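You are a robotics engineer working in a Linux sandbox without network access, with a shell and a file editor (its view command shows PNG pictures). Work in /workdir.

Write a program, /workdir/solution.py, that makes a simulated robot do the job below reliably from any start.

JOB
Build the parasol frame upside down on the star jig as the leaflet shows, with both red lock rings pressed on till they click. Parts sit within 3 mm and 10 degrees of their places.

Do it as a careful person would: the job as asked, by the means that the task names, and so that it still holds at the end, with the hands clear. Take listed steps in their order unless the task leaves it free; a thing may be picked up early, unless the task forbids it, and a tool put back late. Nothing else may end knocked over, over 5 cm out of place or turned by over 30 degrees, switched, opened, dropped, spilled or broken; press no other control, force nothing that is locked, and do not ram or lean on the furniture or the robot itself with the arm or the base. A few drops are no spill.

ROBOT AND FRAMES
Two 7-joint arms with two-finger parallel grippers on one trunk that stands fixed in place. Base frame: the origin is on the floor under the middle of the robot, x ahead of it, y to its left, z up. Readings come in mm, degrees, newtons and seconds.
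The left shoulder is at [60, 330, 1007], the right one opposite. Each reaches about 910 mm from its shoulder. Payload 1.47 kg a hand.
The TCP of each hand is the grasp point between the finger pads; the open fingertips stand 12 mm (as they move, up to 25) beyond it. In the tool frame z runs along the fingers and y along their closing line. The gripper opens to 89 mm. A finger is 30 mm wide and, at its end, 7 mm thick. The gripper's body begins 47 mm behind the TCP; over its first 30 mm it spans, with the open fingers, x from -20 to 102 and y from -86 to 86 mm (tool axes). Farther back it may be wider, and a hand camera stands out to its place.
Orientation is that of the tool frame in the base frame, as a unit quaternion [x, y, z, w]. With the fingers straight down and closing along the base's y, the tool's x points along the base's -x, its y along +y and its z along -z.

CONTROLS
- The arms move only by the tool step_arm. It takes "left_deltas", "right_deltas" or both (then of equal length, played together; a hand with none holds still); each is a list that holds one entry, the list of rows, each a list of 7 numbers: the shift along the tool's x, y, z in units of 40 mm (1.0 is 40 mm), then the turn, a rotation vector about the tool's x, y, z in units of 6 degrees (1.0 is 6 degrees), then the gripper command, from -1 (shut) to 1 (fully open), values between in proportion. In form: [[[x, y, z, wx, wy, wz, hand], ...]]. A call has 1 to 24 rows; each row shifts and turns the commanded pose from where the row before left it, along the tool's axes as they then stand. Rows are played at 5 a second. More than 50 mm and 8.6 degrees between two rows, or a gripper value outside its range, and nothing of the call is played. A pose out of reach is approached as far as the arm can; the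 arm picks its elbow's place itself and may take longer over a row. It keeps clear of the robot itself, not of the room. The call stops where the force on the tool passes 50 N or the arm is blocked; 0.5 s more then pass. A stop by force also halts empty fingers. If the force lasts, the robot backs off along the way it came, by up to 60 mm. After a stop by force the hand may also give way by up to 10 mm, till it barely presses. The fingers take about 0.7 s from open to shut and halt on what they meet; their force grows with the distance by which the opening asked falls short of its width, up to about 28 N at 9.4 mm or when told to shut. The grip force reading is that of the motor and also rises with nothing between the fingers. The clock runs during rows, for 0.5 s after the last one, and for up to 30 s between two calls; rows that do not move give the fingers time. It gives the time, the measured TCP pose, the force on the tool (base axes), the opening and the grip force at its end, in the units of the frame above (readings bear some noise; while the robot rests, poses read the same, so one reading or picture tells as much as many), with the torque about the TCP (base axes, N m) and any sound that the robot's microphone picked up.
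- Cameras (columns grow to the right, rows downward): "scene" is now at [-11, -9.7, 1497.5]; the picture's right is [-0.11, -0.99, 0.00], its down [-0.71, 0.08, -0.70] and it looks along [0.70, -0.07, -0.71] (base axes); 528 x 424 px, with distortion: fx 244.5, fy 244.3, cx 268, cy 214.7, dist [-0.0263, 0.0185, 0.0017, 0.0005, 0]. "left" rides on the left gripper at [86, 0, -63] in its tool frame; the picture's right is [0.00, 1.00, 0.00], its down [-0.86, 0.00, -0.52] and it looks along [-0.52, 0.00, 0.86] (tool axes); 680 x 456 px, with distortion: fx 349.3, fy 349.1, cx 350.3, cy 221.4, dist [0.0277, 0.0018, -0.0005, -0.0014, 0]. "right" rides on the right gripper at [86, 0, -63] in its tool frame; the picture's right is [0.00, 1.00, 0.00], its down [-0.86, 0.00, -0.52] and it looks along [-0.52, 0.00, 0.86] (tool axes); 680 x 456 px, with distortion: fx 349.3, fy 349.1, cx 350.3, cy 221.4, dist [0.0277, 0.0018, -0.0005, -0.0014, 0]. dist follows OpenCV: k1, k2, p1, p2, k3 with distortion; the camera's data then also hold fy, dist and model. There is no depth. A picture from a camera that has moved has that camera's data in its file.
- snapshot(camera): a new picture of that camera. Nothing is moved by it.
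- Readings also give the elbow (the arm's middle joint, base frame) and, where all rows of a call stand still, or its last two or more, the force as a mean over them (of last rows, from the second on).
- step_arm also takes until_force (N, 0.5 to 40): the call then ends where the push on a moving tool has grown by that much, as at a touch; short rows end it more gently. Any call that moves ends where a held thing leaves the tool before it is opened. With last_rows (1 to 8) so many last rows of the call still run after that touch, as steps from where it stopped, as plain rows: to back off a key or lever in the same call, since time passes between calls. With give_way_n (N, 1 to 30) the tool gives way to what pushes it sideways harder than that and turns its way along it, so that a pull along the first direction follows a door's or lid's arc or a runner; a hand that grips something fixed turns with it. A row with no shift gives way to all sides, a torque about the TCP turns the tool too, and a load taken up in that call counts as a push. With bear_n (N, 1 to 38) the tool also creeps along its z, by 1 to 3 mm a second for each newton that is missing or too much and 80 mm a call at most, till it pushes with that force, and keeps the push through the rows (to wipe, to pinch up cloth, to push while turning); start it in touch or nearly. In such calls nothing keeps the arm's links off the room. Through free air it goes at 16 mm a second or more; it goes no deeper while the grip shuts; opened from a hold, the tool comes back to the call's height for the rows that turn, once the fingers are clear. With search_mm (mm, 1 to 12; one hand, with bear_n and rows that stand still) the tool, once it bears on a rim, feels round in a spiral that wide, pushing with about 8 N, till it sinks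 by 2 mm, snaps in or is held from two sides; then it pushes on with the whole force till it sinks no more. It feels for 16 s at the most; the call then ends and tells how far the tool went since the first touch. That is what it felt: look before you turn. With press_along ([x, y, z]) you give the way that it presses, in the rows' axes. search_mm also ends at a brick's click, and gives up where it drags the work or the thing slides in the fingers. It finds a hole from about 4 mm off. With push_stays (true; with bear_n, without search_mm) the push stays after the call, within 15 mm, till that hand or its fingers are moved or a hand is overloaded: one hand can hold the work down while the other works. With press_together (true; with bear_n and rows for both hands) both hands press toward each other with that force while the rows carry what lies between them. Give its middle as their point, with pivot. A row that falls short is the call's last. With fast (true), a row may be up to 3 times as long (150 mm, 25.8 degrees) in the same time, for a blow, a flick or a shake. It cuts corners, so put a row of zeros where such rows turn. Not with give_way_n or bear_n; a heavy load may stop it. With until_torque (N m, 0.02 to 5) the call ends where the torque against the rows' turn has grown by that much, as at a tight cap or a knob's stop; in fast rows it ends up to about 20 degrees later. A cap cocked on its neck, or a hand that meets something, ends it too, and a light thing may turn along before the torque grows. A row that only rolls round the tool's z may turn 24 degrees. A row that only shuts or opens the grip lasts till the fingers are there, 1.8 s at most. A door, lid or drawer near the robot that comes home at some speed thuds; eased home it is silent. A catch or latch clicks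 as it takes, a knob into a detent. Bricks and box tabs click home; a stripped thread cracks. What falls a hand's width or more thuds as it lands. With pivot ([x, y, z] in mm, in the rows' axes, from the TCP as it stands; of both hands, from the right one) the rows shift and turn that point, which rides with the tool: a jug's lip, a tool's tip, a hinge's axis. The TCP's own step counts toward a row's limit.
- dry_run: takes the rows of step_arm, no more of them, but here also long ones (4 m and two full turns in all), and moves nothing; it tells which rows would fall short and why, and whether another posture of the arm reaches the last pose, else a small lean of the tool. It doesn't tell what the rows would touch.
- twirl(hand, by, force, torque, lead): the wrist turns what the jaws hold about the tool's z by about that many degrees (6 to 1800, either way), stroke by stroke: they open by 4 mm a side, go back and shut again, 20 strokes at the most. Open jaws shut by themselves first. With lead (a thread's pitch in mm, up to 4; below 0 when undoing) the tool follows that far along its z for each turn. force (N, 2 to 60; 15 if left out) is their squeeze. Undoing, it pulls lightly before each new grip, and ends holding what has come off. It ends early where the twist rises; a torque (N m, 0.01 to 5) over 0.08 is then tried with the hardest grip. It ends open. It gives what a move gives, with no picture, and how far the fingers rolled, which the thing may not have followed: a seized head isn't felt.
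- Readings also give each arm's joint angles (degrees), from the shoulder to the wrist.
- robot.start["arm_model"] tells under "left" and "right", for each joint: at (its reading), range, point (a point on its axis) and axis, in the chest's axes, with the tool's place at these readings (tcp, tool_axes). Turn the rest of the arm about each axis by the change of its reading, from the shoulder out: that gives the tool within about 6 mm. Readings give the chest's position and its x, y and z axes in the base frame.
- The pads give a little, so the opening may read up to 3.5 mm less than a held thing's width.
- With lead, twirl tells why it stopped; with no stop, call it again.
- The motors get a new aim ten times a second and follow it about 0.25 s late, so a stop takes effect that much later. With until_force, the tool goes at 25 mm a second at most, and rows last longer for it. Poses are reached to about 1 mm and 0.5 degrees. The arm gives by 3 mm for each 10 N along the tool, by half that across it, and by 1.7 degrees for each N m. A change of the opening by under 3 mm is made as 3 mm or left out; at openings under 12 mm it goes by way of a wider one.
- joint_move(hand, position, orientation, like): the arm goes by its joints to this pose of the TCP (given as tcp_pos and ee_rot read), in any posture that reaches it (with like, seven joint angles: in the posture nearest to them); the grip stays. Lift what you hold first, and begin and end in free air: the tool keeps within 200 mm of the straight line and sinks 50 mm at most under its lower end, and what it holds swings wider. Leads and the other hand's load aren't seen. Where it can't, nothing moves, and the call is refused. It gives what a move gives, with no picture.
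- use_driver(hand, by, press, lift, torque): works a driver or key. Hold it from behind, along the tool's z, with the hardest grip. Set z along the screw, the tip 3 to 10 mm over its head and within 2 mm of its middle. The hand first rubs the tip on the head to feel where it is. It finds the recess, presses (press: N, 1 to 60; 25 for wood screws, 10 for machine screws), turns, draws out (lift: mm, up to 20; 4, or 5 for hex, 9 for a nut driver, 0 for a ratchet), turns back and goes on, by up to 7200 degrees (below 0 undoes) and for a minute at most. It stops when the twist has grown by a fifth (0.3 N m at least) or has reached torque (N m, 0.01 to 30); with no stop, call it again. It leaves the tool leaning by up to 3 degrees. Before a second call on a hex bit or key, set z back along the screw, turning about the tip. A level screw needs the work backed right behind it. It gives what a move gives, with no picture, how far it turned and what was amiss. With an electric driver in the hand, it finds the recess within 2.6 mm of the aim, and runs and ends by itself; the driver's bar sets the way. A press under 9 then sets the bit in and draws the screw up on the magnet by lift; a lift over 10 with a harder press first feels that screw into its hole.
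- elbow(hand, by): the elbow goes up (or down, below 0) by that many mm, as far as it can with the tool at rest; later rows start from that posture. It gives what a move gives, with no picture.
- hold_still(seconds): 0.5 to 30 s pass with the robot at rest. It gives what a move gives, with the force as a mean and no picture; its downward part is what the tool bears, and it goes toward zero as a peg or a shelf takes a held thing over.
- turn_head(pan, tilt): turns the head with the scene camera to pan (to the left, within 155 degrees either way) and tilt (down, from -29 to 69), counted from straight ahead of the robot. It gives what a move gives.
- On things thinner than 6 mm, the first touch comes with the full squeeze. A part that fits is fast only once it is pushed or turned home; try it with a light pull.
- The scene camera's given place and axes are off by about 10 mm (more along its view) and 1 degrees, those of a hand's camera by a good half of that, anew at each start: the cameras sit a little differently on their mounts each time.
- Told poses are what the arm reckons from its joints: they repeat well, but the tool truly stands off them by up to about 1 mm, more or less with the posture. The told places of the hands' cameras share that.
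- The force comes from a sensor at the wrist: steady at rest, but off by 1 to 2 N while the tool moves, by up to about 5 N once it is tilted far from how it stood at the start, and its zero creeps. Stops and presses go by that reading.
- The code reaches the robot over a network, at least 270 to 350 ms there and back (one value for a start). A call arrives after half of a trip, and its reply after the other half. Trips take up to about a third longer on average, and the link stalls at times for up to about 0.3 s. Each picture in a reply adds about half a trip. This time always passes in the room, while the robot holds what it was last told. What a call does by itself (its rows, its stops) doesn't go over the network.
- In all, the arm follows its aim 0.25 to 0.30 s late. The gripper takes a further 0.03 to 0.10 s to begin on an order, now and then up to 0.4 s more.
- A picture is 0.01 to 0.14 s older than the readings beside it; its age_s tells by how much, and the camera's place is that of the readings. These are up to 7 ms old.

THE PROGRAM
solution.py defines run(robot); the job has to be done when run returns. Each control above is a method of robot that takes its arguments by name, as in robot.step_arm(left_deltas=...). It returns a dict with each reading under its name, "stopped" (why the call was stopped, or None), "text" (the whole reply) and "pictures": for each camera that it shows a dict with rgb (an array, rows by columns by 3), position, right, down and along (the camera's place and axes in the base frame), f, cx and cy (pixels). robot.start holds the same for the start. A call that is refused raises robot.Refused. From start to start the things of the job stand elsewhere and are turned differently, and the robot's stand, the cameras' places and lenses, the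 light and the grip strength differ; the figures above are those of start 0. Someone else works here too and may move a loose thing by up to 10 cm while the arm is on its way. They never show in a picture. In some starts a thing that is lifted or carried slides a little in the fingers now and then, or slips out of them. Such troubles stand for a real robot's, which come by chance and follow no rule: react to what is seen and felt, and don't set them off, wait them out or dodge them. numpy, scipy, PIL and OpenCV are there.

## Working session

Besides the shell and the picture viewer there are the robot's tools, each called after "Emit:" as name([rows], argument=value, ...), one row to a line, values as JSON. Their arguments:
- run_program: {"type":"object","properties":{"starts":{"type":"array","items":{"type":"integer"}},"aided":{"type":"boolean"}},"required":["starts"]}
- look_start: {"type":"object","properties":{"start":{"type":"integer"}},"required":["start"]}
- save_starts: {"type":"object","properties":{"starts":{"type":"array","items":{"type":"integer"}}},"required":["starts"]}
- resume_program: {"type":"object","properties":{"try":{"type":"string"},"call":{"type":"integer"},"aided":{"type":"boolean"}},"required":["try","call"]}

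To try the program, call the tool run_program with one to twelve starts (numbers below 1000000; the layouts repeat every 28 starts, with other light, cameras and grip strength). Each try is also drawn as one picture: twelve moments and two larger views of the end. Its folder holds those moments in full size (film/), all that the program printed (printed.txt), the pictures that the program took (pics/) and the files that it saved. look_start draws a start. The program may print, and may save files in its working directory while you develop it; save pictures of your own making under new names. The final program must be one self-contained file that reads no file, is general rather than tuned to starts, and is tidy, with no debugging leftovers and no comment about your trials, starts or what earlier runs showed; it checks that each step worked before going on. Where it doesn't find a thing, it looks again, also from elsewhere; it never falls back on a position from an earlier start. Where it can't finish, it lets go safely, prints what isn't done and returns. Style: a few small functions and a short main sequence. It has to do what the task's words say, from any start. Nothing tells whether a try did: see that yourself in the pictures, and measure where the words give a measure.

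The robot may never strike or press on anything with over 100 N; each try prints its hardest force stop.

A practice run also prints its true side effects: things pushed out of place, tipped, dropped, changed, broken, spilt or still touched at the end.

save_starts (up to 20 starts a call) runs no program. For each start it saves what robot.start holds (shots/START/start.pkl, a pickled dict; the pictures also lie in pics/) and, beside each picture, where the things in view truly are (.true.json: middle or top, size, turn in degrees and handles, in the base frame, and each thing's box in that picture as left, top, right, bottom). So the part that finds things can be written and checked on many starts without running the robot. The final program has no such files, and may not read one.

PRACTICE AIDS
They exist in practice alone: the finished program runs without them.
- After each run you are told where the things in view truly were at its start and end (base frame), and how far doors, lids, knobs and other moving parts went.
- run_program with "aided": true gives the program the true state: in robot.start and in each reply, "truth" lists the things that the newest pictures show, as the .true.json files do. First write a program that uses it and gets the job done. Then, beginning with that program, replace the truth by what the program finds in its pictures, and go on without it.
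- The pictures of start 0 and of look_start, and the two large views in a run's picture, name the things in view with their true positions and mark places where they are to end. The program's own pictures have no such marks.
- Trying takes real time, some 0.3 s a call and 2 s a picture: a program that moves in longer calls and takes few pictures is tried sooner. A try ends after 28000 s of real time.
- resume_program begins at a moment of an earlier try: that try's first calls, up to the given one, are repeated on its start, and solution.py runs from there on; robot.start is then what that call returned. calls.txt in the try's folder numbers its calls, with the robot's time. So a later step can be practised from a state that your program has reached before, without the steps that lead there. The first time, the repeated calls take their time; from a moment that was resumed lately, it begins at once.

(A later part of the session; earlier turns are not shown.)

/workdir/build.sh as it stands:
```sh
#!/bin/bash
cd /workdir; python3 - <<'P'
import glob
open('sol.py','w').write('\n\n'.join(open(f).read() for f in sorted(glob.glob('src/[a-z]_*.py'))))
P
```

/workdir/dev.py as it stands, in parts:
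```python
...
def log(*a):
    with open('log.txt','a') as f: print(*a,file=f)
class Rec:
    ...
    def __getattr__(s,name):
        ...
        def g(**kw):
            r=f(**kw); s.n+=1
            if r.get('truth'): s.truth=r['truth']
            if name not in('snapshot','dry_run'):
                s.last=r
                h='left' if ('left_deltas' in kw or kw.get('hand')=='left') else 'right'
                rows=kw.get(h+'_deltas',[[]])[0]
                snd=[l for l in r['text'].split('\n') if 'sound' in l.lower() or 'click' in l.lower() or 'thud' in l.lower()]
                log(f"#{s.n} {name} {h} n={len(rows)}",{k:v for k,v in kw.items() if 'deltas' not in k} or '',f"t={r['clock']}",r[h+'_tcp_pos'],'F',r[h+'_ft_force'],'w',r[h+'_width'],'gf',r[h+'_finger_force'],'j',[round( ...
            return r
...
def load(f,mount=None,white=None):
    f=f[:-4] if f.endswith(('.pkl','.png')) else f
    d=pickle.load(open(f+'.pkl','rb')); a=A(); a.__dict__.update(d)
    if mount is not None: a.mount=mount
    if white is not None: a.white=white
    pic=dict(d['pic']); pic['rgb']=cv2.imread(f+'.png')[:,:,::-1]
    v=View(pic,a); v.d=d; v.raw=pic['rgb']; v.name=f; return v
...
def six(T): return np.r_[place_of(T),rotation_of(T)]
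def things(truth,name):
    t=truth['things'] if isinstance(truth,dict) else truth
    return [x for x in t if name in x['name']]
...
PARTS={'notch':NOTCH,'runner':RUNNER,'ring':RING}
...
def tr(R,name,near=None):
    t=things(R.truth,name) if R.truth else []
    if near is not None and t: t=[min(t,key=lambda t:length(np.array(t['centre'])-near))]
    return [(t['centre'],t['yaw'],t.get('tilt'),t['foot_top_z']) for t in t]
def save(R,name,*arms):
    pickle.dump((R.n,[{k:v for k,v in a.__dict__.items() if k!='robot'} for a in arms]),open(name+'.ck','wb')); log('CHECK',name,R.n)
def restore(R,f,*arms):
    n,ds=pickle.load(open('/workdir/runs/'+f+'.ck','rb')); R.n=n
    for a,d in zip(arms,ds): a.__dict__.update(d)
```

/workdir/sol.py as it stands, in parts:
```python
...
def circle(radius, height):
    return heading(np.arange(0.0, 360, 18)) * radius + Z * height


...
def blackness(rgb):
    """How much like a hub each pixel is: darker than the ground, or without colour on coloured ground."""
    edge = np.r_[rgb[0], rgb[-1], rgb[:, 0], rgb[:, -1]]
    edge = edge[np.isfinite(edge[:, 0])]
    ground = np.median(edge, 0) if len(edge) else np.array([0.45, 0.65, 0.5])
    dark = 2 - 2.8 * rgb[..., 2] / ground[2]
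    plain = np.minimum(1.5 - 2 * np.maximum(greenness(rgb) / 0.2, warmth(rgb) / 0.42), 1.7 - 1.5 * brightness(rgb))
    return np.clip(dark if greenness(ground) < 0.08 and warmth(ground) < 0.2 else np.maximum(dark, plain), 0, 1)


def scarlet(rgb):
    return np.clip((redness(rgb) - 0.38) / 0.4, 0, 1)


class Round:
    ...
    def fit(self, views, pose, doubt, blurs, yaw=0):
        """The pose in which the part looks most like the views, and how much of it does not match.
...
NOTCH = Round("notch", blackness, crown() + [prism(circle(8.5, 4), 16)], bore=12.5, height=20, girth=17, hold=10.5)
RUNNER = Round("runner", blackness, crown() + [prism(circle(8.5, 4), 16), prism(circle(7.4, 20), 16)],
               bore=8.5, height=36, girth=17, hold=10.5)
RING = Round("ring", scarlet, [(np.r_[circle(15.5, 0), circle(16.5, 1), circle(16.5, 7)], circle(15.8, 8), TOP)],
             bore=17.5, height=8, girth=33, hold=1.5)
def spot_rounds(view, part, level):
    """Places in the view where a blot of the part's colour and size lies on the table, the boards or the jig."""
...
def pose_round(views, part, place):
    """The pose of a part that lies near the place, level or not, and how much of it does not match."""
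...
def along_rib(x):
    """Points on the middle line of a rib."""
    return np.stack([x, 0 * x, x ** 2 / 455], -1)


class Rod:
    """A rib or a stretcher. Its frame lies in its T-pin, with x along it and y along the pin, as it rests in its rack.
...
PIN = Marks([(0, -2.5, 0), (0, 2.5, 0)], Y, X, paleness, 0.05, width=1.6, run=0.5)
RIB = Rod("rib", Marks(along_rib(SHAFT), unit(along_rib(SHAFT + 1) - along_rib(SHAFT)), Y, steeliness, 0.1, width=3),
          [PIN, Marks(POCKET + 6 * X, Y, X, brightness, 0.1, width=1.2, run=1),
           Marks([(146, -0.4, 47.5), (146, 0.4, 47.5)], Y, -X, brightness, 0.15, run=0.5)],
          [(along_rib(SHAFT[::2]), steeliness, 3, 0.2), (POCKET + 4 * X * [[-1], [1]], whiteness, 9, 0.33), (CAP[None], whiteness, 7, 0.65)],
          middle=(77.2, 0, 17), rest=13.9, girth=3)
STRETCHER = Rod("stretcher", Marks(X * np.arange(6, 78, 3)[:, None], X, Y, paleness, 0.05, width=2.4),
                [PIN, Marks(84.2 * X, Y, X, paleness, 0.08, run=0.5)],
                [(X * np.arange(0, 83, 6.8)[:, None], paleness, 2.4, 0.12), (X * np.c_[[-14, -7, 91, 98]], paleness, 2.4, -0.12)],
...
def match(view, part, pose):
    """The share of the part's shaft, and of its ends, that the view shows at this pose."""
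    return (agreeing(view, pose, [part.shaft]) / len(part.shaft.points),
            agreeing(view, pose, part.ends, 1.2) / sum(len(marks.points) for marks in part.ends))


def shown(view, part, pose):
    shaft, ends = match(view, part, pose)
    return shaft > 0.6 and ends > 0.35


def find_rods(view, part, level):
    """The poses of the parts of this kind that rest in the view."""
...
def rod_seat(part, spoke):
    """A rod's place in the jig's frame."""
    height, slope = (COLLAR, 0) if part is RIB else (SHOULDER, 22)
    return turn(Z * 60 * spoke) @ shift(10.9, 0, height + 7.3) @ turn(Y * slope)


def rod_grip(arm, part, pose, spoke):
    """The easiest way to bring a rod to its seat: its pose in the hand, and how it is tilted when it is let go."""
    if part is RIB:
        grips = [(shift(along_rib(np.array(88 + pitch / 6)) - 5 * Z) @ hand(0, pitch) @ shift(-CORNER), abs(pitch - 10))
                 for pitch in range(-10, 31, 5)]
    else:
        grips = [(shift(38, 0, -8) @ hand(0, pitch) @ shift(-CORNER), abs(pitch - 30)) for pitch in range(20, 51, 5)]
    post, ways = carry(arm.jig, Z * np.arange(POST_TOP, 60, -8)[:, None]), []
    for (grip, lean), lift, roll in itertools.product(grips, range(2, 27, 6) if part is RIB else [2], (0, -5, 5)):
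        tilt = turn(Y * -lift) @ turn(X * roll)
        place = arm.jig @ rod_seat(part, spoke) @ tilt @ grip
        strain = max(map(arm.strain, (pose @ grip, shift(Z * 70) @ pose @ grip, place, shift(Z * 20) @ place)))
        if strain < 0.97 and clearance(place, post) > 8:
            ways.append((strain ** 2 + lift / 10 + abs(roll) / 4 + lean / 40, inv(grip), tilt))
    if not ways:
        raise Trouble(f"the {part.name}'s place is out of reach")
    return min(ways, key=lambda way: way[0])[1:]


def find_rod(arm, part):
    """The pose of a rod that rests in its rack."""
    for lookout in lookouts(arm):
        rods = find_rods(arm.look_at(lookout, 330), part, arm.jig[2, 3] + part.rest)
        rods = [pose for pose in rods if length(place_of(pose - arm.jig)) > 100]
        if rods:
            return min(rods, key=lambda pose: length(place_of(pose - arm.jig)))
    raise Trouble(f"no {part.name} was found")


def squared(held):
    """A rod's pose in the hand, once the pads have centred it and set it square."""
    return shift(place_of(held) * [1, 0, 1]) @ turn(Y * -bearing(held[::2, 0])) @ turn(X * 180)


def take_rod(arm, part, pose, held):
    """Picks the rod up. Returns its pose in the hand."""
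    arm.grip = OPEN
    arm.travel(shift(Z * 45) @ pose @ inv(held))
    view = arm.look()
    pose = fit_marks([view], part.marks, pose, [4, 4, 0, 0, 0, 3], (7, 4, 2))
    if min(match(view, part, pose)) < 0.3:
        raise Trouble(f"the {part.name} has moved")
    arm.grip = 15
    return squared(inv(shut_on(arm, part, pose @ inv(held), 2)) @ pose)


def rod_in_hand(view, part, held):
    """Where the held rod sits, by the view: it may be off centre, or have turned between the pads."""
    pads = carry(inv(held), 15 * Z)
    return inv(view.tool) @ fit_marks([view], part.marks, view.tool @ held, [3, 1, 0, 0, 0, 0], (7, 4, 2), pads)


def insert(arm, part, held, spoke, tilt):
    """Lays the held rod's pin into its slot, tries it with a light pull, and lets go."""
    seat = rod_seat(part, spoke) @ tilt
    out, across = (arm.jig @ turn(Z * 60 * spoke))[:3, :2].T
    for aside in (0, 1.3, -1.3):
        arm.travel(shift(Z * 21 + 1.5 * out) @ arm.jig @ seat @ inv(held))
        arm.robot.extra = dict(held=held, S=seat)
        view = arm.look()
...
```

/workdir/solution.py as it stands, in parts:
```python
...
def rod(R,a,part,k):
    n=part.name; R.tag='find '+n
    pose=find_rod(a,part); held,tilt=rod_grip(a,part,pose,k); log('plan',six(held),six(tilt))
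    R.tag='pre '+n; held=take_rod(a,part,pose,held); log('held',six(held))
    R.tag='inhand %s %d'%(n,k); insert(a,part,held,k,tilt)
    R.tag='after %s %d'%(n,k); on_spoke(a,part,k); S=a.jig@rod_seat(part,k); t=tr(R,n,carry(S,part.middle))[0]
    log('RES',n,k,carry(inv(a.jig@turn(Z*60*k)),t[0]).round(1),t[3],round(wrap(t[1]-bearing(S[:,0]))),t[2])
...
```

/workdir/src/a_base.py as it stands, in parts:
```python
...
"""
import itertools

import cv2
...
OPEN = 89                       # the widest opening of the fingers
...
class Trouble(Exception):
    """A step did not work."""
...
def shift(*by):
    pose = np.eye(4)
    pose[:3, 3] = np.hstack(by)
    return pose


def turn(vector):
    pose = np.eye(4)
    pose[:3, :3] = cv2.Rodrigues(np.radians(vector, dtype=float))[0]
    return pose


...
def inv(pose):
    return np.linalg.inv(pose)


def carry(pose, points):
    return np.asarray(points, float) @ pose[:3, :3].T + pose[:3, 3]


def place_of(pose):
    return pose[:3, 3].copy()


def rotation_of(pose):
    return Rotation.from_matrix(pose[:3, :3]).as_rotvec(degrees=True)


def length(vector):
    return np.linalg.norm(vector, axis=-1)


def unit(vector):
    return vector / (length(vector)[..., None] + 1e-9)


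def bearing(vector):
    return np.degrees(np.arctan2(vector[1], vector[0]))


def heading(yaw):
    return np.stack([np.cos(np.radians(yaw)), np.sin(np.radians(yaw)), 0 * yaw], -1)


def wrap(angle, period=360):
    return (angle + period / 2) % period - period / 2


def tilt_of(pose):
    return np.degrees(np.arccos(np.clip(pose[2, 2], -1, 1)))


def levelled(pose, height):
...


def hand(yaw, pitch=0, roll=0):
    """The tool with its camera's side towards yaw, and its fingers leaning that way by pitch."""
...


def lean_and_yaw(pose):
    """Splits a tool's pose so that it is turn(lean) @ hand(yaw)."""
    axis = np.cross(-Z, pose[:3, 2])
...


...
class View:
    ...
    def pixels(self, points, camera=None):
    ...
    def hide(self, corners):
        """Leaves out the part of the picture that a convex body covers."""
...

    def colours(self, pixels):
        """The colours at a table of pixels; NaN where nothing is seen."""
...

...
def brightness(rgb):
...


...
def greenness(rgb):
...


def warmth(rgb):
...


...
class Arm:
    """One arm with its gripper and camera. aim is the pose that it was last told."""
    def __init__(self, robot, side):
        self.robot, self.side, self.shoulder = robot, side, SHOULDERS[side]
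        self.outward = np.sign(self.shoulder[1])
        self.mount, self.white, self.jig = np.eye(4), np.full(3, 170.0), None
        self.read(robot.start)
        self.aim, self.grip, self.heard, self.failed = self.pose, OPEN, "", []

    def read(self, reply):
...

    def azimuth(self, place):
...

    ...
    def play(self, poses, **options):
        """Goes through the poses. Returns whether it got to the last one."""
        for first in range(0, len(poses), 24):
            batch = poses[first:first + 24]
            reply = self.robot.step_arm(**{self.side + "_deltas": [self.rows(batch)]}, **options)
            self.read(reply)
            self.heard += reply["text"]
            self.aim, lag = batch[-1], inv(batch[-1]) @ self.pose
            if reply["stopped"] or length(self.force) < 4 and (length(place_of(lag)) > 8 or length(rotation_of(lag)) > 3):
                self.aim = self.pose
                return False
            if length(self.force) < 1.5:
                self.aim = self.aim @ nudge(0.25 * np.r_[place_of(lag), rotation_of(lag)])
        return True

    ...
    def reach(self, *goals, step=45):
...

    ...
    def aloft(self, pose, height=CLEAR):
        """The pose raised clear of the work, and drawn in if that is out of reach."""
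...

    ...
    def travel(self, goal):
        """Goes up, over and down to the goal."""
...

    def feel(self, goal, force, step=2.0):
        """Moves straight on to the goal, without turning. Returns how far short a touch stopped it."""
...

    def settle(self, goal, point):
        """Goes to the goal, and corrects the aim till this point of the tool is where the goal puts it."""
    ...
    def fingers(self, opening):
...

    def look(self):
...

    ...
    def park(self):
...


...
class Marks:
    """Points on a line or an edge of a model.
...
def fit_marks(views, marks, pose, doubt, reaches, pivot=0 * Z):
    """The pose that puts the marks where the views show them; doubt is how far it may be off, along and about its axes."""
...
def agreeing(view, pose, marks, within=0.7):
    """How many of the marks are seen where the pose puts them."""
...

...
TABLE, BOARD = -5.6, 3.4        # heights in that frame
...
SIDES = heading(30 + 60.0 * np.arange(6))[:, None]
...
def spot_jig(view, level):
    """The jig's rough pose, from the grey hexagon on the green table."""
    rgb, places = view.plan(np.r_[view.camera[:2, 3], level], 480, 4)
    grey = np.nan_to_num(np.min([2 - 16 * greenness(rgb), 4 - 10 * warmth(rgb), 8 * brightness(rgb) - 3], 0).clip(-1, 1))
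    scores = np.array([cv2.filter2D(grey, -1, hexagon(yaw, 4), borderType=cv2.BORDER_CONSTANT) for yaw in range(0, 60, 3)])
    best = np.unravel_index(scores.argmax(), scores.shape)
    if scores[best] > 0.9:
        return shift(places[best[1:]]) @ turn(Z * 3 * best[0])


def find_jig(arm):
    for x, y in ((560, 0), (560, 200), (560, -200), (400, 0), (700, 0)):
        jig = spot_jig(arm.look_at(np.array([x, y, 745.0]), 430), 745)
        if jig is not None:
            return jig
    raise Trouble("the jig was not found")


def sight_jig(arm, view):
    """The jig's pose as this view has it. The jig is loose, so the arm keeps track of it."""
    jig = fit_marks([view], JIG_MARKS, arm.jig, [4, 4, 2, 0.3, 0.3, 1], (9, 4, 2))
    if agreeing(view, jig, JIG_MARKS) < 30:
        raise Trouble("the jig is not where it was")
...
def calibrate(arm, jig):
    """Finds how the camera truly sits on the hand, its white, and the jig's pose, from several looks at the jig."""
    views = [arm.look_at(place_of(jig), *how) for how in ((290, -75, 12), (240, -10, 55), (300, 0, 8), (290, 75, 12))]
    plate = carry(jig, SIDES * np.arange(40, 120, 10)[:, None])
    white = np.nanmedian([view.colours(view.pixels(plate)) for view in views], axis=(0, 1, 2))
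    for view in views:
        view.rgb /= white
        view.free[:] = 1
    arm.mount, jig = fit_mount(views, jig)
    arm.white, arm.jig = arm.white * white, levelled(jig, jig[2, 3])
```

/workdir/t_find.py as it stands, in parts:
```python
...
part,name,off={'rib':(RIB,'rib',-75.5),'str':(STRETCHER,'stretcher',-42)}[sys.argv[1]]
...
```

```bash
cd /workdir && cp -r src old/src_024 && python3 - <<'E'
s=open('src/a_base.py').read()
s=s.replace("import itertools\n","import contextlib\nimport itertools\n")
s=s.replace('''        self.aim, self.grip, self.heard, self.failed = self.pose, OPEN, "", []
''','''        self.aim, self.grip, self.heard = self.pose, OPEN, ""
        self.grasps, self.taken_at, self.lost_at = [], None, None
''')
s=s.replace('''            self.aim, lag = batch[-1], inv(batch[-1]) @ self.pose
''','''            self.aim, lag = batch[-1], inv(batch[-1]) @ self.pose
            if self.grip == 0 and self.opening < 0.8:
                self.aim, self.lost_at = self.pose, place_of(self.pose)
                raise Trouble("the fingers are empty")
''')
s=s.replace('''def find_jig(arm):
    for x, y in ((560, 0), (560, 200), (560, -200), (400, 0), (700, 0)):
        jig = spot_jig(arm.look_at(np.array([x, y, 745.0]), 430), 745)
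        if jig is not None:
            return jig
    raise Trouble("the jig was not found")


''','')
s+='''

def find_jig(arm):
    """Finds the jig and calibrates the camera on it. A jig that was known keeps the numbers of its spokes."""
    for x, y in ((560, 0), (560, 200), (560, -200), (400, 0), (700, 0)):
        with contextlib.suppress(Trouble):
            jig = spot_jig(arm.look_at(np.array([x, y, 745.0]), 430), 745)
            if arm.jig is not None:
                jig = jig @ turn(Z * 60 * round(bearing((inv(jig) @ arm.jig)[:, 0]) / 60))
            return calibrate(arm, jig)
    raise Trouble("the jig was not found")
'''
s=s.replace('''    if scores[best] > 0.9:
        return shift(places[best[1:]]) @ turn(Z * 3 * best[0])
''','''    if scores[best] < 0.9:
        raise Trouble("the jig is not in view")
    return shift(places[best[1:]]) @ turn(Z * 3 * best[0])
''')
s=s.replace('''    views = [arm.look_at(place_of(jig), *how) for how in ((290''','''    arm.robot.tag = "cal"  # dev
    views = [arm.look_at(place_of(jig), *how) for how in ((290''')
s=s.replace('''            jig = spot_jig(arm.look_at(''','''            arm.robot.tag = "over"  # dev
            jig = spot_jig(arm.look_at(''')
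open('src/a_base.py','w').write(s)
s=open('src/b_round.py').read()
s=s.replace("    return np.clip(dark if greenness(ground) < 0.08 and warmth(ground) < 0.2 else np.maximum(dark, plain), 0, 1)",
"    return np.clip(dark if greenness(ground) < 0.08 and warmth(ground) < 0.2 else np.maximum(dark, plain), 0, 1 - scarlet(rgb))")
open('src/b_round.py','w').write(s)
s=open('src/d_rods.py').read()
s=s.replace('''STRETCHER = Rod(''','''EYE = Marks(83 * X, X, Y, brightness, 0.12, width=2.4, run=0.5)
STRETCHER = Rod(''').replace("[PIN, Marks(84.2 * X, Y, X, paleness, 0.08, run=0.5)],","[PIN, EYE, Marks(84.2 * X, Y, X, paleness, 0.08, run=0.5)],")
open('src/d_rods.py','w').write(s)
E
cat > src/c_take.py <<'E'
# ---------------------------------------------------------------- handling hubs and rings

POST_TOP, COLLAR, SHOULDER = 108, 14, 61.5      # heights in the jig's frame
CROWN = 11                                      # height of a ring over its hub's underside
CORNER = np.array([-15, 0, 24.4])               # the fingertips' lower corner, when the fingers lean towards the camera


def ground_under(jig, pose):
    """The height of what a level part in about this pose lies on: the plate, a board or the table."""
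    x, y, z = place_of(inv(jig) @ pose)
    if (SIDES @ [x, y, 0]).max() < 140:
        return jig[2, 3]
    return jig[2, 3] + min((TABLE, BOARD), key=lambda level: abs(level - z))


def examine_round(arm, part, place):
    """Two close looks at a place: the part's pose there, or None, and the view from above."""
    views = [arm.look_at(place, 210, -40, 12), arm.look_at(place, 190)]
    pose, mismatch = pose_round(views, part, place)
    log('examine', six(pose), tilt_of(pose), mismatch)
    if mismatch > 0.3 or not TABLE - 5 < pose[2, 3] - arm.jig[2, 3] < 25:
        return None, views[1]
    if tilt_of(pose) < 8.5:
        return part.fit(views, levelled(pose, ground_under(arm.jig, pose)), [2, 2, 0, 0, 0, 5], [0.8])[0], views[1]
    sunk = max(arm.jig[2, 3] + TABLE + 16 * np.sin(np.radians(tilt_of(pose))) - pose[2, 3], 0)
    return part.fit(views, shift(Z * sunk) @ pose, [2, 2, 0, 3, 3, 5], [0.8])[0], views[1]


def lookouts(arm):
    """Places to look down on: where a part was lost, where this arm's parts are laid out, and about the jig."""
    offsets = (-30, 320), (-200, 200), (100, 350), (-150, 480), (0, 0), (-80, -200)
    lost = [] if arm.lost_at is None else [np.r_[arm.lost_at[:2], arm.jig[2, 3]]]
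    return lost + [place_of(arm.jig) + [x, y * arm.outward, 0] for x, y in offsets]


def find_round(arm, part):
    arm.robot.tag = "find " + part.name  # dev
    for lookout in lookouts(arm):
        spots = spot_rounds(arm.look_at(lookout, 380), part, arm.jig[2, 3])
        spots = [(length(place - lookout) / 500 - score, place) for score, place in spots if length(place - place_of(arm.jig)) > 40]
        for _, place in sorted(spots, key=lambda spot: spot[0])[:2]:
            pose, view = examine_round(arm, part, place)
            if pose is not None:
                return pose, view
    raise Trouble("none was found")


def clutter(view, grasp, part, level):
    """How uneven, by the view, the ground is where the fingertips come down."""
    spots = [[(x, side * (part.girth / 2 + y), 0) for x in range(-12, 13, 2)] for side in (-1, 1) for y in range(2, 19, 2)]
    under = shift(carry(grasp, CORNER)[:2], level) @ turn(Z * lean_and_yaw(grasp)[1])
    rgb = np.nan_to_num(view.colours(view.pixels(carry(under, spots))), nan=0.5)
    return warmth(rgb).std() + np.log(brightness(rgb) + 0.05).std()


def awkward(arm, pose):
    return arm.strain(pose) ** 2 + abs(wrap(lean_and_yaw(pose)[1] - arm.azimuth(place_of(pose)))) / 200


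def round_grasp(arm, part, pose, view):
    """The best way to hold the part by the fingertips' corners; one that was tried before counts for less."""
    grasps = []
    for yaw, pitch in itertools.product(range(0, 360, 10), (45, 39) if tilt_of(pose) > 1 else (45,)):
        grasp = pose @ shift(Z * part.hold) @ hand(yaw, pitch) @ shift(-CORNER)
        tips = carry(grasp, [(x, y * (part.girth / 2 + 13), 24.4) for x in (-15, 15) for y in (-1, 1)])
        strain = max(arm.strain(grasp), arm.strain(shift(Z * 50) @ grasp))
        if strain < 0.95 and tilt_of(grasp) > 124 and tips[:, 2].min() > arm.jig[2, 3] + TABLE + 1:
            skew = abs(wrap(yaw, 60)) / 100 if part is not RING else 5 * clutter(view, grasp, part, pose[2, 3])
            tried = sum(length(place_of(grasp - other)) < 30 and grasp[:3, 1] @ other[:3, 1] > 0.9 for other in arm.grasps)
            grasps.append((awkward(arm, grasp) + skew + 3 * abs(grasp[2, 1]) + (45 - pitch) / 40 + tried, grasp))
    if not grasps:
        raise Trouble("it lies out of reach")
    return min(grasps, key=lambda grasp: grasp[0])[1]


def shut_on(arm, part, grasp, slack):
    """Lowers the fingers to the grasp, shuts them on the part and lifts it. Returns the hand's pose as it shut."""
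    arm.grasps.append(grasp)
    arm.go(shift(Z * 20) @ grasp)
    if arm.feel(grasp, 3, step=3) > slack:
        raise Trouble("the fingers met something on their way down")
    arm.fingers(0)
    arm.taken_at, arm.lost_at = arm.pose, None
    if abs(arm.opening - part.girth + 0.5) > 2.5:
        arm.fingers(arm.opening + 10)
        raise Trouble("the fingers did not shut on it squarely")
    arm.go(shift(Z * 60) @ arm.aim, step=20)
    return arm.taken_at


def take_round(arm, part, pose, view):
    """Picks the part up. Returns its pose in the hand."""
    arm.robot.tag = "pre " + part.name  # dev
    grasp = round_grasp(arm, part, pose, view)
    arm.grip = part.girth + 30
    arm.travel(shift(Z * 50) @ grasp)
    seen, mismatch = part.fit([arm.look()], pose, [4, 4, 0, 0, 0, 5], [3, 1])
    log('pre', six(inv(pose) @ seen), mismatch)
    if mismatch > 0.35 or length(place_of(seen - pose)) > 4:
        raise Trouble("it has moved")
    arm.grip = part.girth + (8 if part is RING else 12)
    return inv(shut_on(arm, part, shift(place_of(seen - pose)) @ grasp, 3 if part is RING else 6)) @ seen


def in_hand(view, part, held):
    """Where the held part sits in the fingers, by the view. The pads centre it and set it square."""
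    middle = place_of(held @ part.middle) * [1, 0, 1]
    held = shift(middle) @ turn(np.degrees(np.cross(held[:3, 2], unit(held[:3, 2] * [1, 0, 1])))) @ shift(-place_of(held)) @ held
    doubt = [4, 1, 1, 0, 3, 0] if part is RING else [4, 1, 2, 0, 8, 10]
    pose, mismatch = part.fit([view], view.tool @ held @ inv(part.middle), doubt, [3, 1.5, 0.8], bearing(held[1, :2]) + 90)
    log('in_hand', six(inv(view.tool @ held @ inv(part.middle)) @ pose), mismatch)
    if mismatch > 0.35:
        raise Trouble("it does not sit in the fingers as it should")
    return inv(view.tool) @ pose


def over_post(arm, jig, part, held, height):
    """The easiest pose of the hand that holds a part on the post's axis, a hub with its slots over the red lines."""
    poses = [jig @ shift(Z * height) @ turn(Z * yaw) @ inv(held) for yaw in range(0, 360, 10 if part is RING else 60)]
    return min(poses, key=lambda pose: awkward(arm, pose) + length(rotation_of(inv(arm.aim) @ pose)) / 300)


def thread(arm, part, held, height):
    """Slides the held part down the post to this height, feeling about where it catches, and lets go."""
    arm.robot.tag = "inhand " + part.name  # dev
    held = in_hand(arm.look(), part, held)
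    arm.travel(over_post(arm, arm.jig, part, held, POST_TOP + 12))
    view = arm.look()
    jig, held = sight_jig(arm, view), in_hand(view, part, held)
    start = over_post(arm, jig, part, held, POST_TOP + 6)
    seat = shift((height - POST_TOP - 9) * jig[:3, 2]) @ start
    for aside in [0 * Z, *(1.6 * heading(np.arange(0.0, 720, 144)))]:
        arm.go(shift(aside) @ start, step=10)
        short = arm.feel(shift(aside) @ seat, 6, step=3)
        log('thread', aside, short, arm.force)
        if short < 8:
            arm.fingers(part.girth + 10)
            return arm.go(shift(Z * 30) @ arm.aim, step=20)
        start = shift((short + 4) * jig[:3, 2]) @ seat
    raise Trouble("it does not go down the post")


def bring_round(arm, part, height, astray):
    thread(arm, part, take_round(arm, part, *(astray or find_round(arm, part))), height)


def on_post(arm, part, height):
    """Whether the part sits where it belongs; and its pose with the view, if it is on the post at all."""
    arm.robot.tag = "after " + part.name  # dev
    view = arm.look_at(carry(arm.jig, Z * height), 225, 0, 50)
    jig = sight_jig(arm, view)
    view.hide(carry(jig, np.r_[circle(6.5 if height < SHOULDER else 4.5, height + part.height), circle(4.5, POST_TOP)]))
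    poses = [jig @ shift(Z * height) @ turn(Z * yaw) for yaw in ([0] if part is RING else [0, 20, 40])]
    pose, mismatch = min((part.fit([view], pose, [0.7, 0.7, 0.7, 0, 0, 20], [3, 1.5, 0.8]) for pose in poses), key=lambda fit: fit[1])
    log('on_post', six(inv(jig) @ pose), mismatch)
    if mismatch > 0.4:
        return False, None
    return part is RING or abs(wrap(bearing((inv(jig) @ pose)[:, 0]), 60)) < 6, (pose, view)


def press(arm, height):
    """Presses on the ring at this height, with a fingertip on either side of the post, till it clicks."""
    arm.robot.tag = "press"  # dev
    held = inv(shift(Z * RING.height) @ hand(0, 45) @ shift(-CORNER))
    arm.grip = 22
    arm.travel(over_post(arm, arm.jig, RING, held, POST_TOP))
    above = over_post(arm, sight_jig(arm, arm.look()), RING, held, height + 6)
    arm.go(shift(Z * (POST_TOP - height - 6)) @ above)
    if arm.feel(shift(-10 * Z) @ above, 4, step=3) > 9:
        raise Trouble("the fingers met something on their way down")
    arm.heard = ""
    for _ in range(12):
        arm.play([shift(share * (0.3 * arm.force * [1, 1, 0] - 3 * Z)) @ arm.aim for share in np.linspace(0.2, 1, 5)])
        clicked = "snap" in arm.heard or "click" in arm.heard
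        if clicked or arm.force[2] > 35:
            break
    log('snap', clicked, arm.force)
    arm.go(shift(Z * 10) @ arm.pose, shift(Z * 40) @ arm.pose, step=8)
    if not clicked:
        raise Trouble("it did not click")
E
python3 - <<'E'
s=open('/workdir/src/e_rods.py').read()
s=s.replace("along_rib(np.array(88 + pitch / 6)) - 5 * Z","along_rib(np.array(88 + pitch / 4)) - 9 * Z")
s=s.replace('''raise Trouble(f"the {part.name}'s place is out of reach")''','''raise Trouble("its place is out of reach")''')
a=s.index("def find_rod(")
s=s[:a]+'''def find_rod(arm, part):
    """The pose of a rod that rests in its rack."""
    arm.robot.tag = "find " + part.name  # dev
    for lookout in lookouts(arm):
        rods = find_rods(arm.look_at(lookout, 330), part, arm.jig[2, 3] + part.rest)
        rods = [pose for pose in rods if length(place_of(pose - arm.jig)) > 100]
        if rods:
            return min(rods, key=lambda pose: length(place_of(pose - arm.jig)))
    raise Trouble("none was found")


def squared(held):
    """A rod's pose in the hand, once the pads have centred it and set it square."""
    return shift(place_of(held) * [1, 0, 1]) @ turn(Y * -bearing(held[::2, 0])) @ turn(X * 180)


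def take_rod(arm, part, pose, held):
    """Picks the rod up. Returns its pose in the hand."""
    arm.robot.tag = "pre " + part.name  # dev
    arm.grip = OPEN
    arm.travel(shift(Z * 45) @ pose @ inv(held))
    view = arm.look()
    seen = fit_marks([view], part.marks, pose, [4, 4, 0, 0, 0, 3], (7, 4, 2))
    log('pre', six(inv(pose) @ seen), match(view, part, seen))
    if not shown(view, part, seen):
        raise Trouble("it has moved")
    arm.grip = 15
    return squared(inv(shut_on(arm, part, seen @ inv(held), 2)) @ seen)


def rod_in_hand(view, part, held):
    """Where the held rod sits, by the view: it may be off centre, or have turned between the pads."""
    pads = carry(inv(held), 15 * Z)
    return inv(view.tool) @ fit_marks([view], part.marks, view.tool @ held, [3, 1, 0, 0, 0, 0], (7, 4, 2), pads)


def insert(arm, part, held, spoke, tilt):
    """Lays the held rod's pin into its slot, tries it with a light pull, and lets go."""
    arm.robot.tag = f"high {part.name} {spoke}"  # dev
    seat = rod_seat(part, spoke) @ tilt
    arm.travel(arm.aloft(arm.jig @ seat @ inv(held)))
    out, across = (sight_jig(arm, arm.look()) @ turn(Z * 60 * spoke))[:3, :2].T
    for outward, aside in arm.robot.offsets(part, spoke):
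        arm.go(shift(Z * 21 + 1.5 * out) @ arm.jig @ seat @ inv(held), step=30)
        arm.robot.tag, arm.robot.extra = f"inhand {part.name} {spoke}", dict(held=held, S=seat)  # dev
        view = arm.look()
        jig, seen = sight_jig(arm, view), rod_in_hand(view, part, held)
        F = jig @ turn(Z * 60 * spoke)  # dev
        log('in hand', six(inv(held) @ seen), match(view, part, view.tool @ seen))
        held = shift(Y * (seen - held)[1, 3]) @ held
        goal, pin = shift(outward * out + aside * across) @ jig @ seat @ inv(held), place_of(held)
        arm.go(shift(Z * 10.5 + 1.5 * out) @ goal, step=10)
        arm.settle(shift(Z * 7.5) @ goal, pin)
        log('  pin ', carry(inv(F) @ arm.pose, pin), arm.force @ F[:3, :3])
        short = arm.feel(shift(-13 * Z) @ arm.aim, 4, step=1.2)
        log('  down', short, carry(inv(F) @ arm.pose, pin), arm.force @ F[:3, :3])
        seated, free = arm.aim, arm.force
        arm.go(shift(3.5 * out) @ seated, step=1)
        caught = (free - arm.force) @ out
        log('  pull', caught, carry(inv(F) @ arm.pose, pin), arm.force @ F[:3, :3])
        arm.go(seated, step=5)
        break
    arm.fingers(13)
    arm.go(shift(Z * 40) @ arm.aim, step=20)


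def bring_rod(arm, part, spoke, astray):
    pose = find_rod(arm, part) if astray is None else astray
    held, tilt = rod_grip(arm, part, pose, spoke)
    log('plan', six(held), six(tilt))
    insert(arm, part, take_rod(arm, part, pose, held), spoke, tilt)


def on_spoke(arm, part, spoke):
    """Whether a rod sits where it belongs; and its pose, if there is one on this spoke at all."""
    arm.robot.tag = f"after {part.name} {spoke}"  # dev
    view = arm.look_at(carry(arm.jig @ rod_seat(part, spoke), 40 * X), 225)
    seat = sight_jig(arm, view) @ rod_seat(part, spoke)
    pose = fit_marks([view], part.marks, seat, [4, 4, 0, 0, 0, 3], (7, 4, 2))
    log('on_spoke', six(inv(seat) @ pose), match(view, part, pose), agreeing(view, pose, [PIN], 1.2), agreeing(view, pose, [EYE], 1.2))
    if not (shown(view, part, pose) if part is RIB else agreeing(view, pose, [PIN, EYE], 1.2) == 3):
        return False, None
    return (abs(place_of(inv(seat) @ pose)) < [2, 2.5, 1]).all(), pose
'''
open('/workdir/src/e_rods.py','w').write(s)
E
cat > src/f_main.py <<'E'
# ---------------------------------------------------------------- the job

def let_go(arm):
    """Puts back what the hand still holds, opens it and lifts it clear."""
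    if arm.grip == 0 and arm.opening > 0.8:
        with contextlib.suppress(Trouble, arm.robot.Refused):
            arm.travel(shift(Z * 30) @ arm.taken_at)
            arm.feel(arm.taken_at, 3)
    arm.fingers(min(max(arm.opening + 10, arm.grip), OPEN))
    arm.reach(arm.aloft(arm.aim), step=20)


def persist(arm, name, attempts):
    """Makes one attempt after another till one works. After a trouble it lets go and makes sure of the jig."""
    for attempt in attempts:
        try:
            if attempt():
                return
        except (Trouble, arm.robot.Refused) as trouble:
            print(f"{name}: {trouble}")
            log('TROUBLE', name, trouble)
            let_go(arm)
            try:
                arm.robot.tag = "check"  # dev
                sight_jig(arm, arm.look_at(place_of(arm.jig), 330))
            except Trouble:
                find_jig(arm)
    raise Trouble(f"{name}: no attempt worked")


def install(arm, part, seat):
    """Brings a part to its seat, again and again till it is seen there."""
    bring, inspect = (bring_rod, on_spoke) if isinstance(part, Rod) else (bring_round, on_post)

    def mend():
        home, astray = inspect(arm, part, seat)
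        return home or bring(arm, part, seat, astray)

    persist(arm, part.name, [lambda: bring(arm, part, seat, None)] + [mend] * 7)


def lock(arm, height):
    persist(arm, "lock ring", [lambda: press(arm, height) or True] * 3)


def begin(arm, other):
    other.park()
    find_jig(arm)


def steps(arm, other, hub, rod, height):
    """One tier of the frame, as (what it is, step, its arguments)."""
    return [(f"finding the jig with the {arm.side} arm", begin, arm, other), (hub.name, install, arm, hub, height),
            *((f"{rod.name} {spoke + 1}", install, arm, rod, spoke) for spoke in range(6)),
            (f"ring on the {hub.name}", install, arm, RING, height + CROWN), (f"locking the {hub.name}", lock, arm, height + CROWN)]


def run(robot):
    left, right = Arm(robot, "left"), Arm(robot, "right")
    to_do = steps(left, right, NOTCH, RIB, COLLAR) + steps(right, left, RUNNER, STRETCHER, SHOULDER)
    to_do = robot.prepare(to_do, left, right)  # dev
    try:
        while to_do:
            _, step, *arguments = to_do[0]
            step(*arguments)
            robot.done(to_do[0], left, right)  # dev
            to_do.pop(0)
    except (Trouble, robot.Refused) as trouble:
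        print(f"Stopped at {trouble}. Not done:", ", ".join(name for name, *_ in to_do))
    for arm in (left, right):
        with contextlib.suppress(Trouble, robot.Refused):
            arm.park()
E
cat >> dev.py <<'E'
import traceback
class Dev(Rec):
    """hooks used by the '# dev' lines"""
    first=0; last_step=99; ck=None; skip=()
    def offsets(s,part,spoke): return [(0,0)]
    def prepare(s,todo,L,Rt):
        if s.ck: restore(s,s.ck,L,Rt)
        return [t for i,t in enumerate(todo) if s.first<=i<=s.last_step and i not in s.skip]
    def done(s,step,L,Rt):
        name,f,a,*r=step
        if f is install:
            part,k=r
            if isinstance(part,Rod):
                S=a.jig@rod_seat(part,k); t=tr(s,part.name,carry(S,part.middle))
                if t: t=t[0]; log('RES',name,carry(inv(a.jig@turn(Z*60*k)),t[0]).round(1),t[3],round(wrap(t[1]-bearing(S[:,0]))),t[2],'hubs',s.hubs())
            else: log('RES',name,tr(s,part.name,carry(a.jig,Z*k)),'hubs',s.hubs())
        if name in('notch','rib 6','locking the notch','runner','stretcher 6'): save(s,name.replace(' ',''),L,Rt)
    def hubs(s):
        if not s.truth or not things(s.truth,'jig'): return
        j=things(s.truth,'jig')[0]
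        return [round(wrap(t['yaw']-j['yaw'],60)) for n in('notch','runner') for t in things(s.truth,n) if length(np.array(t['centre'][:2])-j['centre'][:2])<5]
def go(R):
    try: sol.run(R)
    except Exception as e: print('CRASH',repr(e)[:100]); log('CRASH',traceback.format_exc())
E
sed -i "s/if 'sound' in l.lower() or/if 'sound' in l.lower() or 'snap' in l.lower() or/" dev.py
./build.sh; cat > /tmp/v.py <<'E'
from dev import *
import sol
sol.log=print
class Fake:
    def __init__(s,v): s.v=v; s.jig=v.d['jig']; s.robot=s
    def look_at(s,*a): return s.v
for r in ('024_start10','021_start6','024_start5','024_start23','024_start27'):
    for v in views('runs/'+r,'after'):
        t=v.d['tag'].split()
        if t[1] in PARTS:
            h={'notch':COLLAR,'runner':SHOULDER,'ring':COLLAR+11 if v.d['side']=='left' else SHOULDER+11}[t[1]]
            print(r,t,end=' '); on_post(Fake(v),PARTS[t[1]],h)
            if t[1]!='ring': print('   absent ring:',end=' '); on_post(Fake(load(v.name)),RING,h+11)
            if t[1]=='ring' and h<40: print('   absent runner:',end=' '); on_post(Fake(load(v.name)),RUNNER,SHOULDER)
        elif t[1]=='stretcher': print(r,t,end=' '); on_spoke(Fake(v),STRETCHER,int(t[2]))
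for v in views('runs/024_start10','after rib')[3:]: print('absent',end=' '); on_spoke(Fake(v),STRETCHER,int(v.d['tag'][-1]))
E
python3 /tmp/v.py 2>&1 | cut -c1-150; python3 t_find.py str
```

```text
024_start10 ['after', 'notch'] on_post [ 0.35 -0.4  13.9   0.   -0.    0.55] 0.099150866
   absent ring: on_post [ 0.05  0.12 24.97  0.   -0.    3.3 ] 123.89031
024_start10 ['after', 'ring'] on_post [ 0.28 -0.24 25.18 -0.   -0.    5.62] 0.044989843
   absent runner: on_post [-0.11  0.12 61.37 -0.   -0.    0.95] 0.92800677
024_start10 ['after', 'runner'] on_post [ 0.83 -0.09 61.4   0.   -0.    0.15] 0.17650717
   absent ring: on_post [ -4.73   0.08  70.83   0.    -0.   -11.86] 0.6771914
024_start10 ['after', 'stretcher', '0'] on_spoke [-0.94  0.81  0.    0.    0.   -3.43] (0.25, 0.75) 2 1
024_start10 ['after', 'stretcher', '1'] on_spoke [ 0.93  0.89  0.   -0.    0.   -3.8 ] (0.20833333333333334, 0.5) 1 1
024_start10 ['after', 'stretcher', '2'] on_spoke [ 0.53 -0.07  0.   -0.    0.   -0.23] (1.0, 0.75) 2 0
024_start10 ['after', 'stretcher', '3'] on_spoke [ 1.37  0.99  0.    0.    0.   -3.75] (0.3333333333333333, 0.5) 1 1
024_start10 ['after', 'stretcher', '4'] on_spoke [ 0.42 -0.09  0.    0.   -0.   -0.22] (0.7083333333333334, 0.75) 2 0
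024_start10 ['after', 'stretcher', '5'] on_spoke [ 0.22 -0.47  0.   -0.    0.   -0.4 ] (0.5, 0.75) 2 0
024_start10 ['after', 'ring'] on_post [ 0.21  0.47 72.71 -0.   -0.    6.95] 0.22200336
021_start6 ['after', 'notch'] on_post [ 0.61  0.5  13.78  0.   -0.    1.06] 0.12813954
   absent ring: on_post [-0.13  0.01 25.06  0.   -0.   -4.7 ] 138.28894
021_start6 ['after', 'ring'] on_post [-0.3   0.05 25.    0.    0.   -3.44] 0.0516842
   absent runner: on_post [-0.13  0.36 61.36 -0.   -0.   19.86] 0.8262763
021_start6 ['after', 'runner'] on_post [ 0.69  0.58 60.99  0.    0.   59.57] 0.19039895
   absent ring: on_post [-5.03 -0.1  71.36  0.    0.   -2.7 ] 0.71917295
021_start6 ['after', 'stretcher', '0'] on_spoke [-0.4 -1.   0.  -0.   0.   3.5] (0.20833333333333334, 0.75) 2 1
021_start6 ['after', 'stretcher', '1'] on_spoke [-0.8  -0.75  0.   -0.   -0.    3.78] (0.2916666666666667, 0.75) 2 1
021_start6 ['after', 'stretcher', '2'] on_spoke [ 0.14  0.03  0.   -0.    0.   -0.14] (1.0, 0.75) 2 0
021_start6 ['after', 'stretcher', '3'] on_spoke [ 0.71  0.87  0.    0.    0.   -3.12] (0.20833333333333334, 0.75) 2 1
021_start6 ['after', 'stretcher', '4'] on_spoke [-0.16 -0.16 -0.    0.    0.    0.17] (0.5833333333333334, 1.0) 2 1
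021_start6 ['after', 'stretcher', '5'] on_spoke [ 0.29 -0.4   0.   -0.    0.    0.36] (0.625, 0.75) 2 0
021_start6 ['after', 'ring'] on_post [-0.28  0.05 72.53  0.   -0.   -3.44] 0.2579708
024_start5 ['after', 'notch'] on_post [ 0.75  0.9  13.53 -0.   -0.   54.67] 0.22839959
   absent ring: on_post [ -0.01   0.1   24.83   0.    -0.   -14.98] 128.10535
024_start23 ['after', 'notch'] on_post [ 0.11  0.22 13.89  0.   -0.   13.01] 4.474915
   absent ring: on_post [-0.03  0.16 24.9   0.   -0.   -6.58] 130.28331
024_start27 ['after', 'notch'] on_post [ 0.88  0.26 13.74 -0.    0.    0.31] 0.119840555
   absent ring: on_post [ 0.02  0.03 24.75 -0.    0.    5.08] 124.3543
absent on_spoke [-6.19 -9.49  0.    0.    0.   16.68] (0.08333333333333333, 0.0) 0 0
absent on_spoke [-5.06 -3.61  0.    0.    0.    4.45] (0.041666666666666664, 0.5) 1 1
absent on_spoke [ 5.99 -0.96 -0.   -0.    0.   -2.42] (0.08333333333333333, 0.0) 0 0
74 74 [ 0.72  0.02 -0.1   1.    1.  ] [0.98 0.83 0.29 0.   0.  ] [-0.91 -1.7  -0.53  1.    1.  ]
```

```bash
cd /workdir && python3 - <<'E'
s=open('src/d_rods.py').read()
s=s.replace("EYE = Marks(83 * X, X, Y, brightness, 0.12, width=2.4, run=0.5)\n","").replace("[PIN, EYE, Marks","[PIN, Marks")
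open('src/d_rods.py','w').write(s)
s=open('src/e_rods.py').read()
s=s.replace('''def on_spoke(''','''def eye_shows(view, seat):
    """Whether a stretcher's bright end shows in the pocket: a spot that is darker on three sides."""
    spots = 83 * X + np.linspace(-2.5, 2.5, 15)[:, None, None] * X + np.linspace(-2, 2, 13)[:, None] * Y
    middle, *about = (brightness(view.colours(view.pixels(carry(seat, spots + by)))) for by in (0 * X, 2.3 * X, 2 * Y, -2 * Y))
    log('eye', (middle - np.max(about, 0)).max())
    return (middle - np.max(about, 0)).max() > 0.08


def on_spoke(''')
s=s.replace(", agreeing(view, pose, [EYE], 1.2))",")")
s=s.replace("agreeing(view, pose, [PIN, EYE], 1.2) == 3)","eye_shows(view, seat) and agreeing(view, pose, [PIN], 1.2))")
open('src/e_rods.py','w').write(s)
E
./build.sh; sed -i "s/views('runs\/024_start10','after rib')\[3:\]/views('runs\/024_start10','after rib')+views('runs\/021_start6','after rib')/" /tmp/v.py; python3 /tmp/v.py 2>&1 | grep -E '^eye' | cut -c5-9 | tr '\n' ' '; python3 /tmp/v.py 2>&1 | grep -E 'stretcher' | cut -c1-130
```

```text
0.491 0.517 0.496 0.298 0.458 0.430 0.327 0.428 0.209 0.186 0.482 0.115 -0.03 0.064 -0.06 0.040 -0.00 -0.08 0.021 0.022 -0.01 0.077 0.010 -0.06 024_start10 ['after', 'stretcher', '0'] on_spoke [-0.92 -0.23  0.    0.    0.    1.44] (0.2916666666666667, 0.6666666666666666) 2
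024_start10 ['after', 'stretcher', '1'] on_spoke [ 0.53 -0.29  0.    0.   -0.    1.38] (0.2916666666666667, 0.6666666666666666) 2
024_start10 ['after', 'stretcher', '2'] on_spoke [ 0.53 -0.07  0.   -0.    0.   -0.23] (1.0, 1.0) 2
024_start10 ['after', 'stretcher', '3'] on_spoke [ 0.95  0.04  0.    0.    0.   -0.45] (0.3333333333333333, 1.0) 2
024_start10 ['after', 'stretcher', '4'] on_spoke [ 0.42 -0.12 -0.    0.   -0.   -0.15] (0.7083333333333334, 1.0) 2
024_start10 ['after', 'stretcher', '5'] on_spoke [ 0.36 -0.47  0.   -0.    0.   -0.41] (0.5, 1.0) 2
021_start6 ['after', 'stretcher', '0'] on_spoke [-0.06  0.02  0.   -0.    0.   -1.35] (0.25, 1.0) 2
021_start6 ['after', 'stretcher', '1'] on_spoke [-0.8   0.31  0.    0.   -0.   -0.43] (0.3333333333333333, 1.0) 2
021_start6 ['after', 'stretcher', '2'] on_spoke [ 0.14  0.03  0.   -0.   -0.   -0.14] (1.0, 1.0) 2
021_start6 ['after', 'stretcher', '3'] on_spoke [ 0.86 -0.08  0.    0.    0.    1.38] (0.25, 0.6666666666666666) 2
021_start6 ['after', 'stretcher', '4'] on_spoke [-0.15 -0.17  0.   -0.    0.    0.2 ] (0.5833333333333334, 1.0) 2
021_start6 ['after', 'stretcher', '5'] on_spoke [ 0.28 -0.4  -0.   -0.   -0.    0.36] (0.6666666666666666, 1.0) 2
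```

```bash
cd /workdir && python3 - <<'E'
s=open('src/e_rods.py').read()
s=s.replace("    log('eye', (middle - np.max(about, 0)).max())\n","    log('eye', (middle - np.max(about, 0)).max(), np.median(brightness(view.colours(view.pixels(carry(seat, X * np.arange(55, 72)[:, None] + Y * np.array([0, 7, -7])[:, None, None])))), 1))\n")
s=s.replace("""    if not (shown(view, part, pose) if part is RIB else eye_shows(view, seat) and agreeing(view, pose, [PIN], 1.2)):""","""    part is RIB or eye_shows(view, seat)  # dev
    if not (shown(view, part, pose) if part is RIB else agreeing(view, pose, [PIN, NECK], 1.2) > 3):""")
open('src/e_rods.py','w').write(s)
s=open('src/d_rods.py').read()
s=s.replace("STRETCHER = Rod(","NECK = Marks(X * np.c_[[3, 5, 7, 9]], X, Y, paleness, 0.08, width=2.4, run=1)\nSTRETCHER = Rod(")
open('src/d_rods.py','w').write(s)
s=open('src/e_rods.py').read()
s=s.replace("agreeing(view, pose, [PIN], 1.2))\n","agreeing(view, pose, [PIN], 1.2), agreeing(view, pose, [NECK], 1.2))\n")
open('src/e_rods.py','w').write(s)
E
./build.sh; python3 /tmp/v.py 2>&1 | grep -E 'on_spoke' | awk '{printf "%s%s ", $(NF-1),$NF}'; echo;  python3 /tmp/v.py 2>&1 | grep -o 'eye.*' | cut -c4-60 | tr '\n' ' '
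cat > solution.py <<'E'
import sys; sys.path.insert(0,'/workdir')
from dev import *
def run(robot):
    go(Dev(robot))
E
python3 - <<'E'
import sys; sys.path.insert(0,'/workdir')
from dev import *
class Rb: start={s+k:v for s in('left','right') for k,v in {'_tcp_pos':[0,0,0],'_ee_rot':[0,1,0,0],'_width':0,'_ft_force':[0,0,0],'_joint angles':[0]*7}.items()}
L,R=Arm(Rb,'left'),Arm(Rb,'right'); print()
for s in range(28):
    T=json.load(open(f'shots/{s}/pics/000_scene.true.json')); j=things(T,'jig')[0]; out=[]
    for arm,part,off in((L,RIB,75.5),(R,STRETCHER,42)):
        arm.jig=shift(j['centre'][:2],745.8)@turn(Z*j['yaw'])
        P=[shift(t['centre'][:2],745.8+part.rest)@turn(Z*t['yaw'])@shift(-off*X) for t in things(T,part.name)]
        P.sort(key=lambda p:length(place_of(p-arm.jig)))
        for k in range(6):
            try: rod_grip(arm,part,P[min(k,len(P)-1)],k)
            except Trouble: out.append((part.name,k))
            except IndexError: pass
    if out: print(s,out)
E
```

```text
24 24 24 24 24 24 24 24 24 24 24 24 20 10 01 00 20 00 10 02 20 01 10 03 
 0.4914835 [0.98 0.88 0.87]  0.51782244 [0.83 1.   0.83]  0.49668157 [1.39 0.91 0.93]  0.29890943 [0.78 0.93 0.83]  0.45869946 [1.29 0.85 1.11]  0.4303394 [1.04 0.94 0.89]  0.3277421 [1.02 0.98 0.95]  0.42874062 [0.75 0.91 0.81]  0.20960724 [1.43 0.87 0.87]  0.18698555 [0.83 0.91 0.83]  0.4828024 [1.19 0.83 1.09]  0.11522007 [1.12 0.95 0.98]  -0.0307675 [0.5  0.94 0.97]  0.06480968 [0.69 0.95 0.91]  -0.06974524 [0.42 0.97 0.91]  0.04038757 [0.43 1.04 0.83]  -0.009631872 [0.44 0.87 1.13]  -0.08295858 [0.48 0.98 1.03]  0.021821856 [0.62 0.96 1.04]  0.02294296 [0.59 0.91 0.9 ]  -0.011215091 [0.51 1.01 0.94]  0.07781994 [0.34 1.01 0.79]  0.010451913 [0.48 0.8  1.1 ]  -0.06535268 [0.49 0.94 1.02] 
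```

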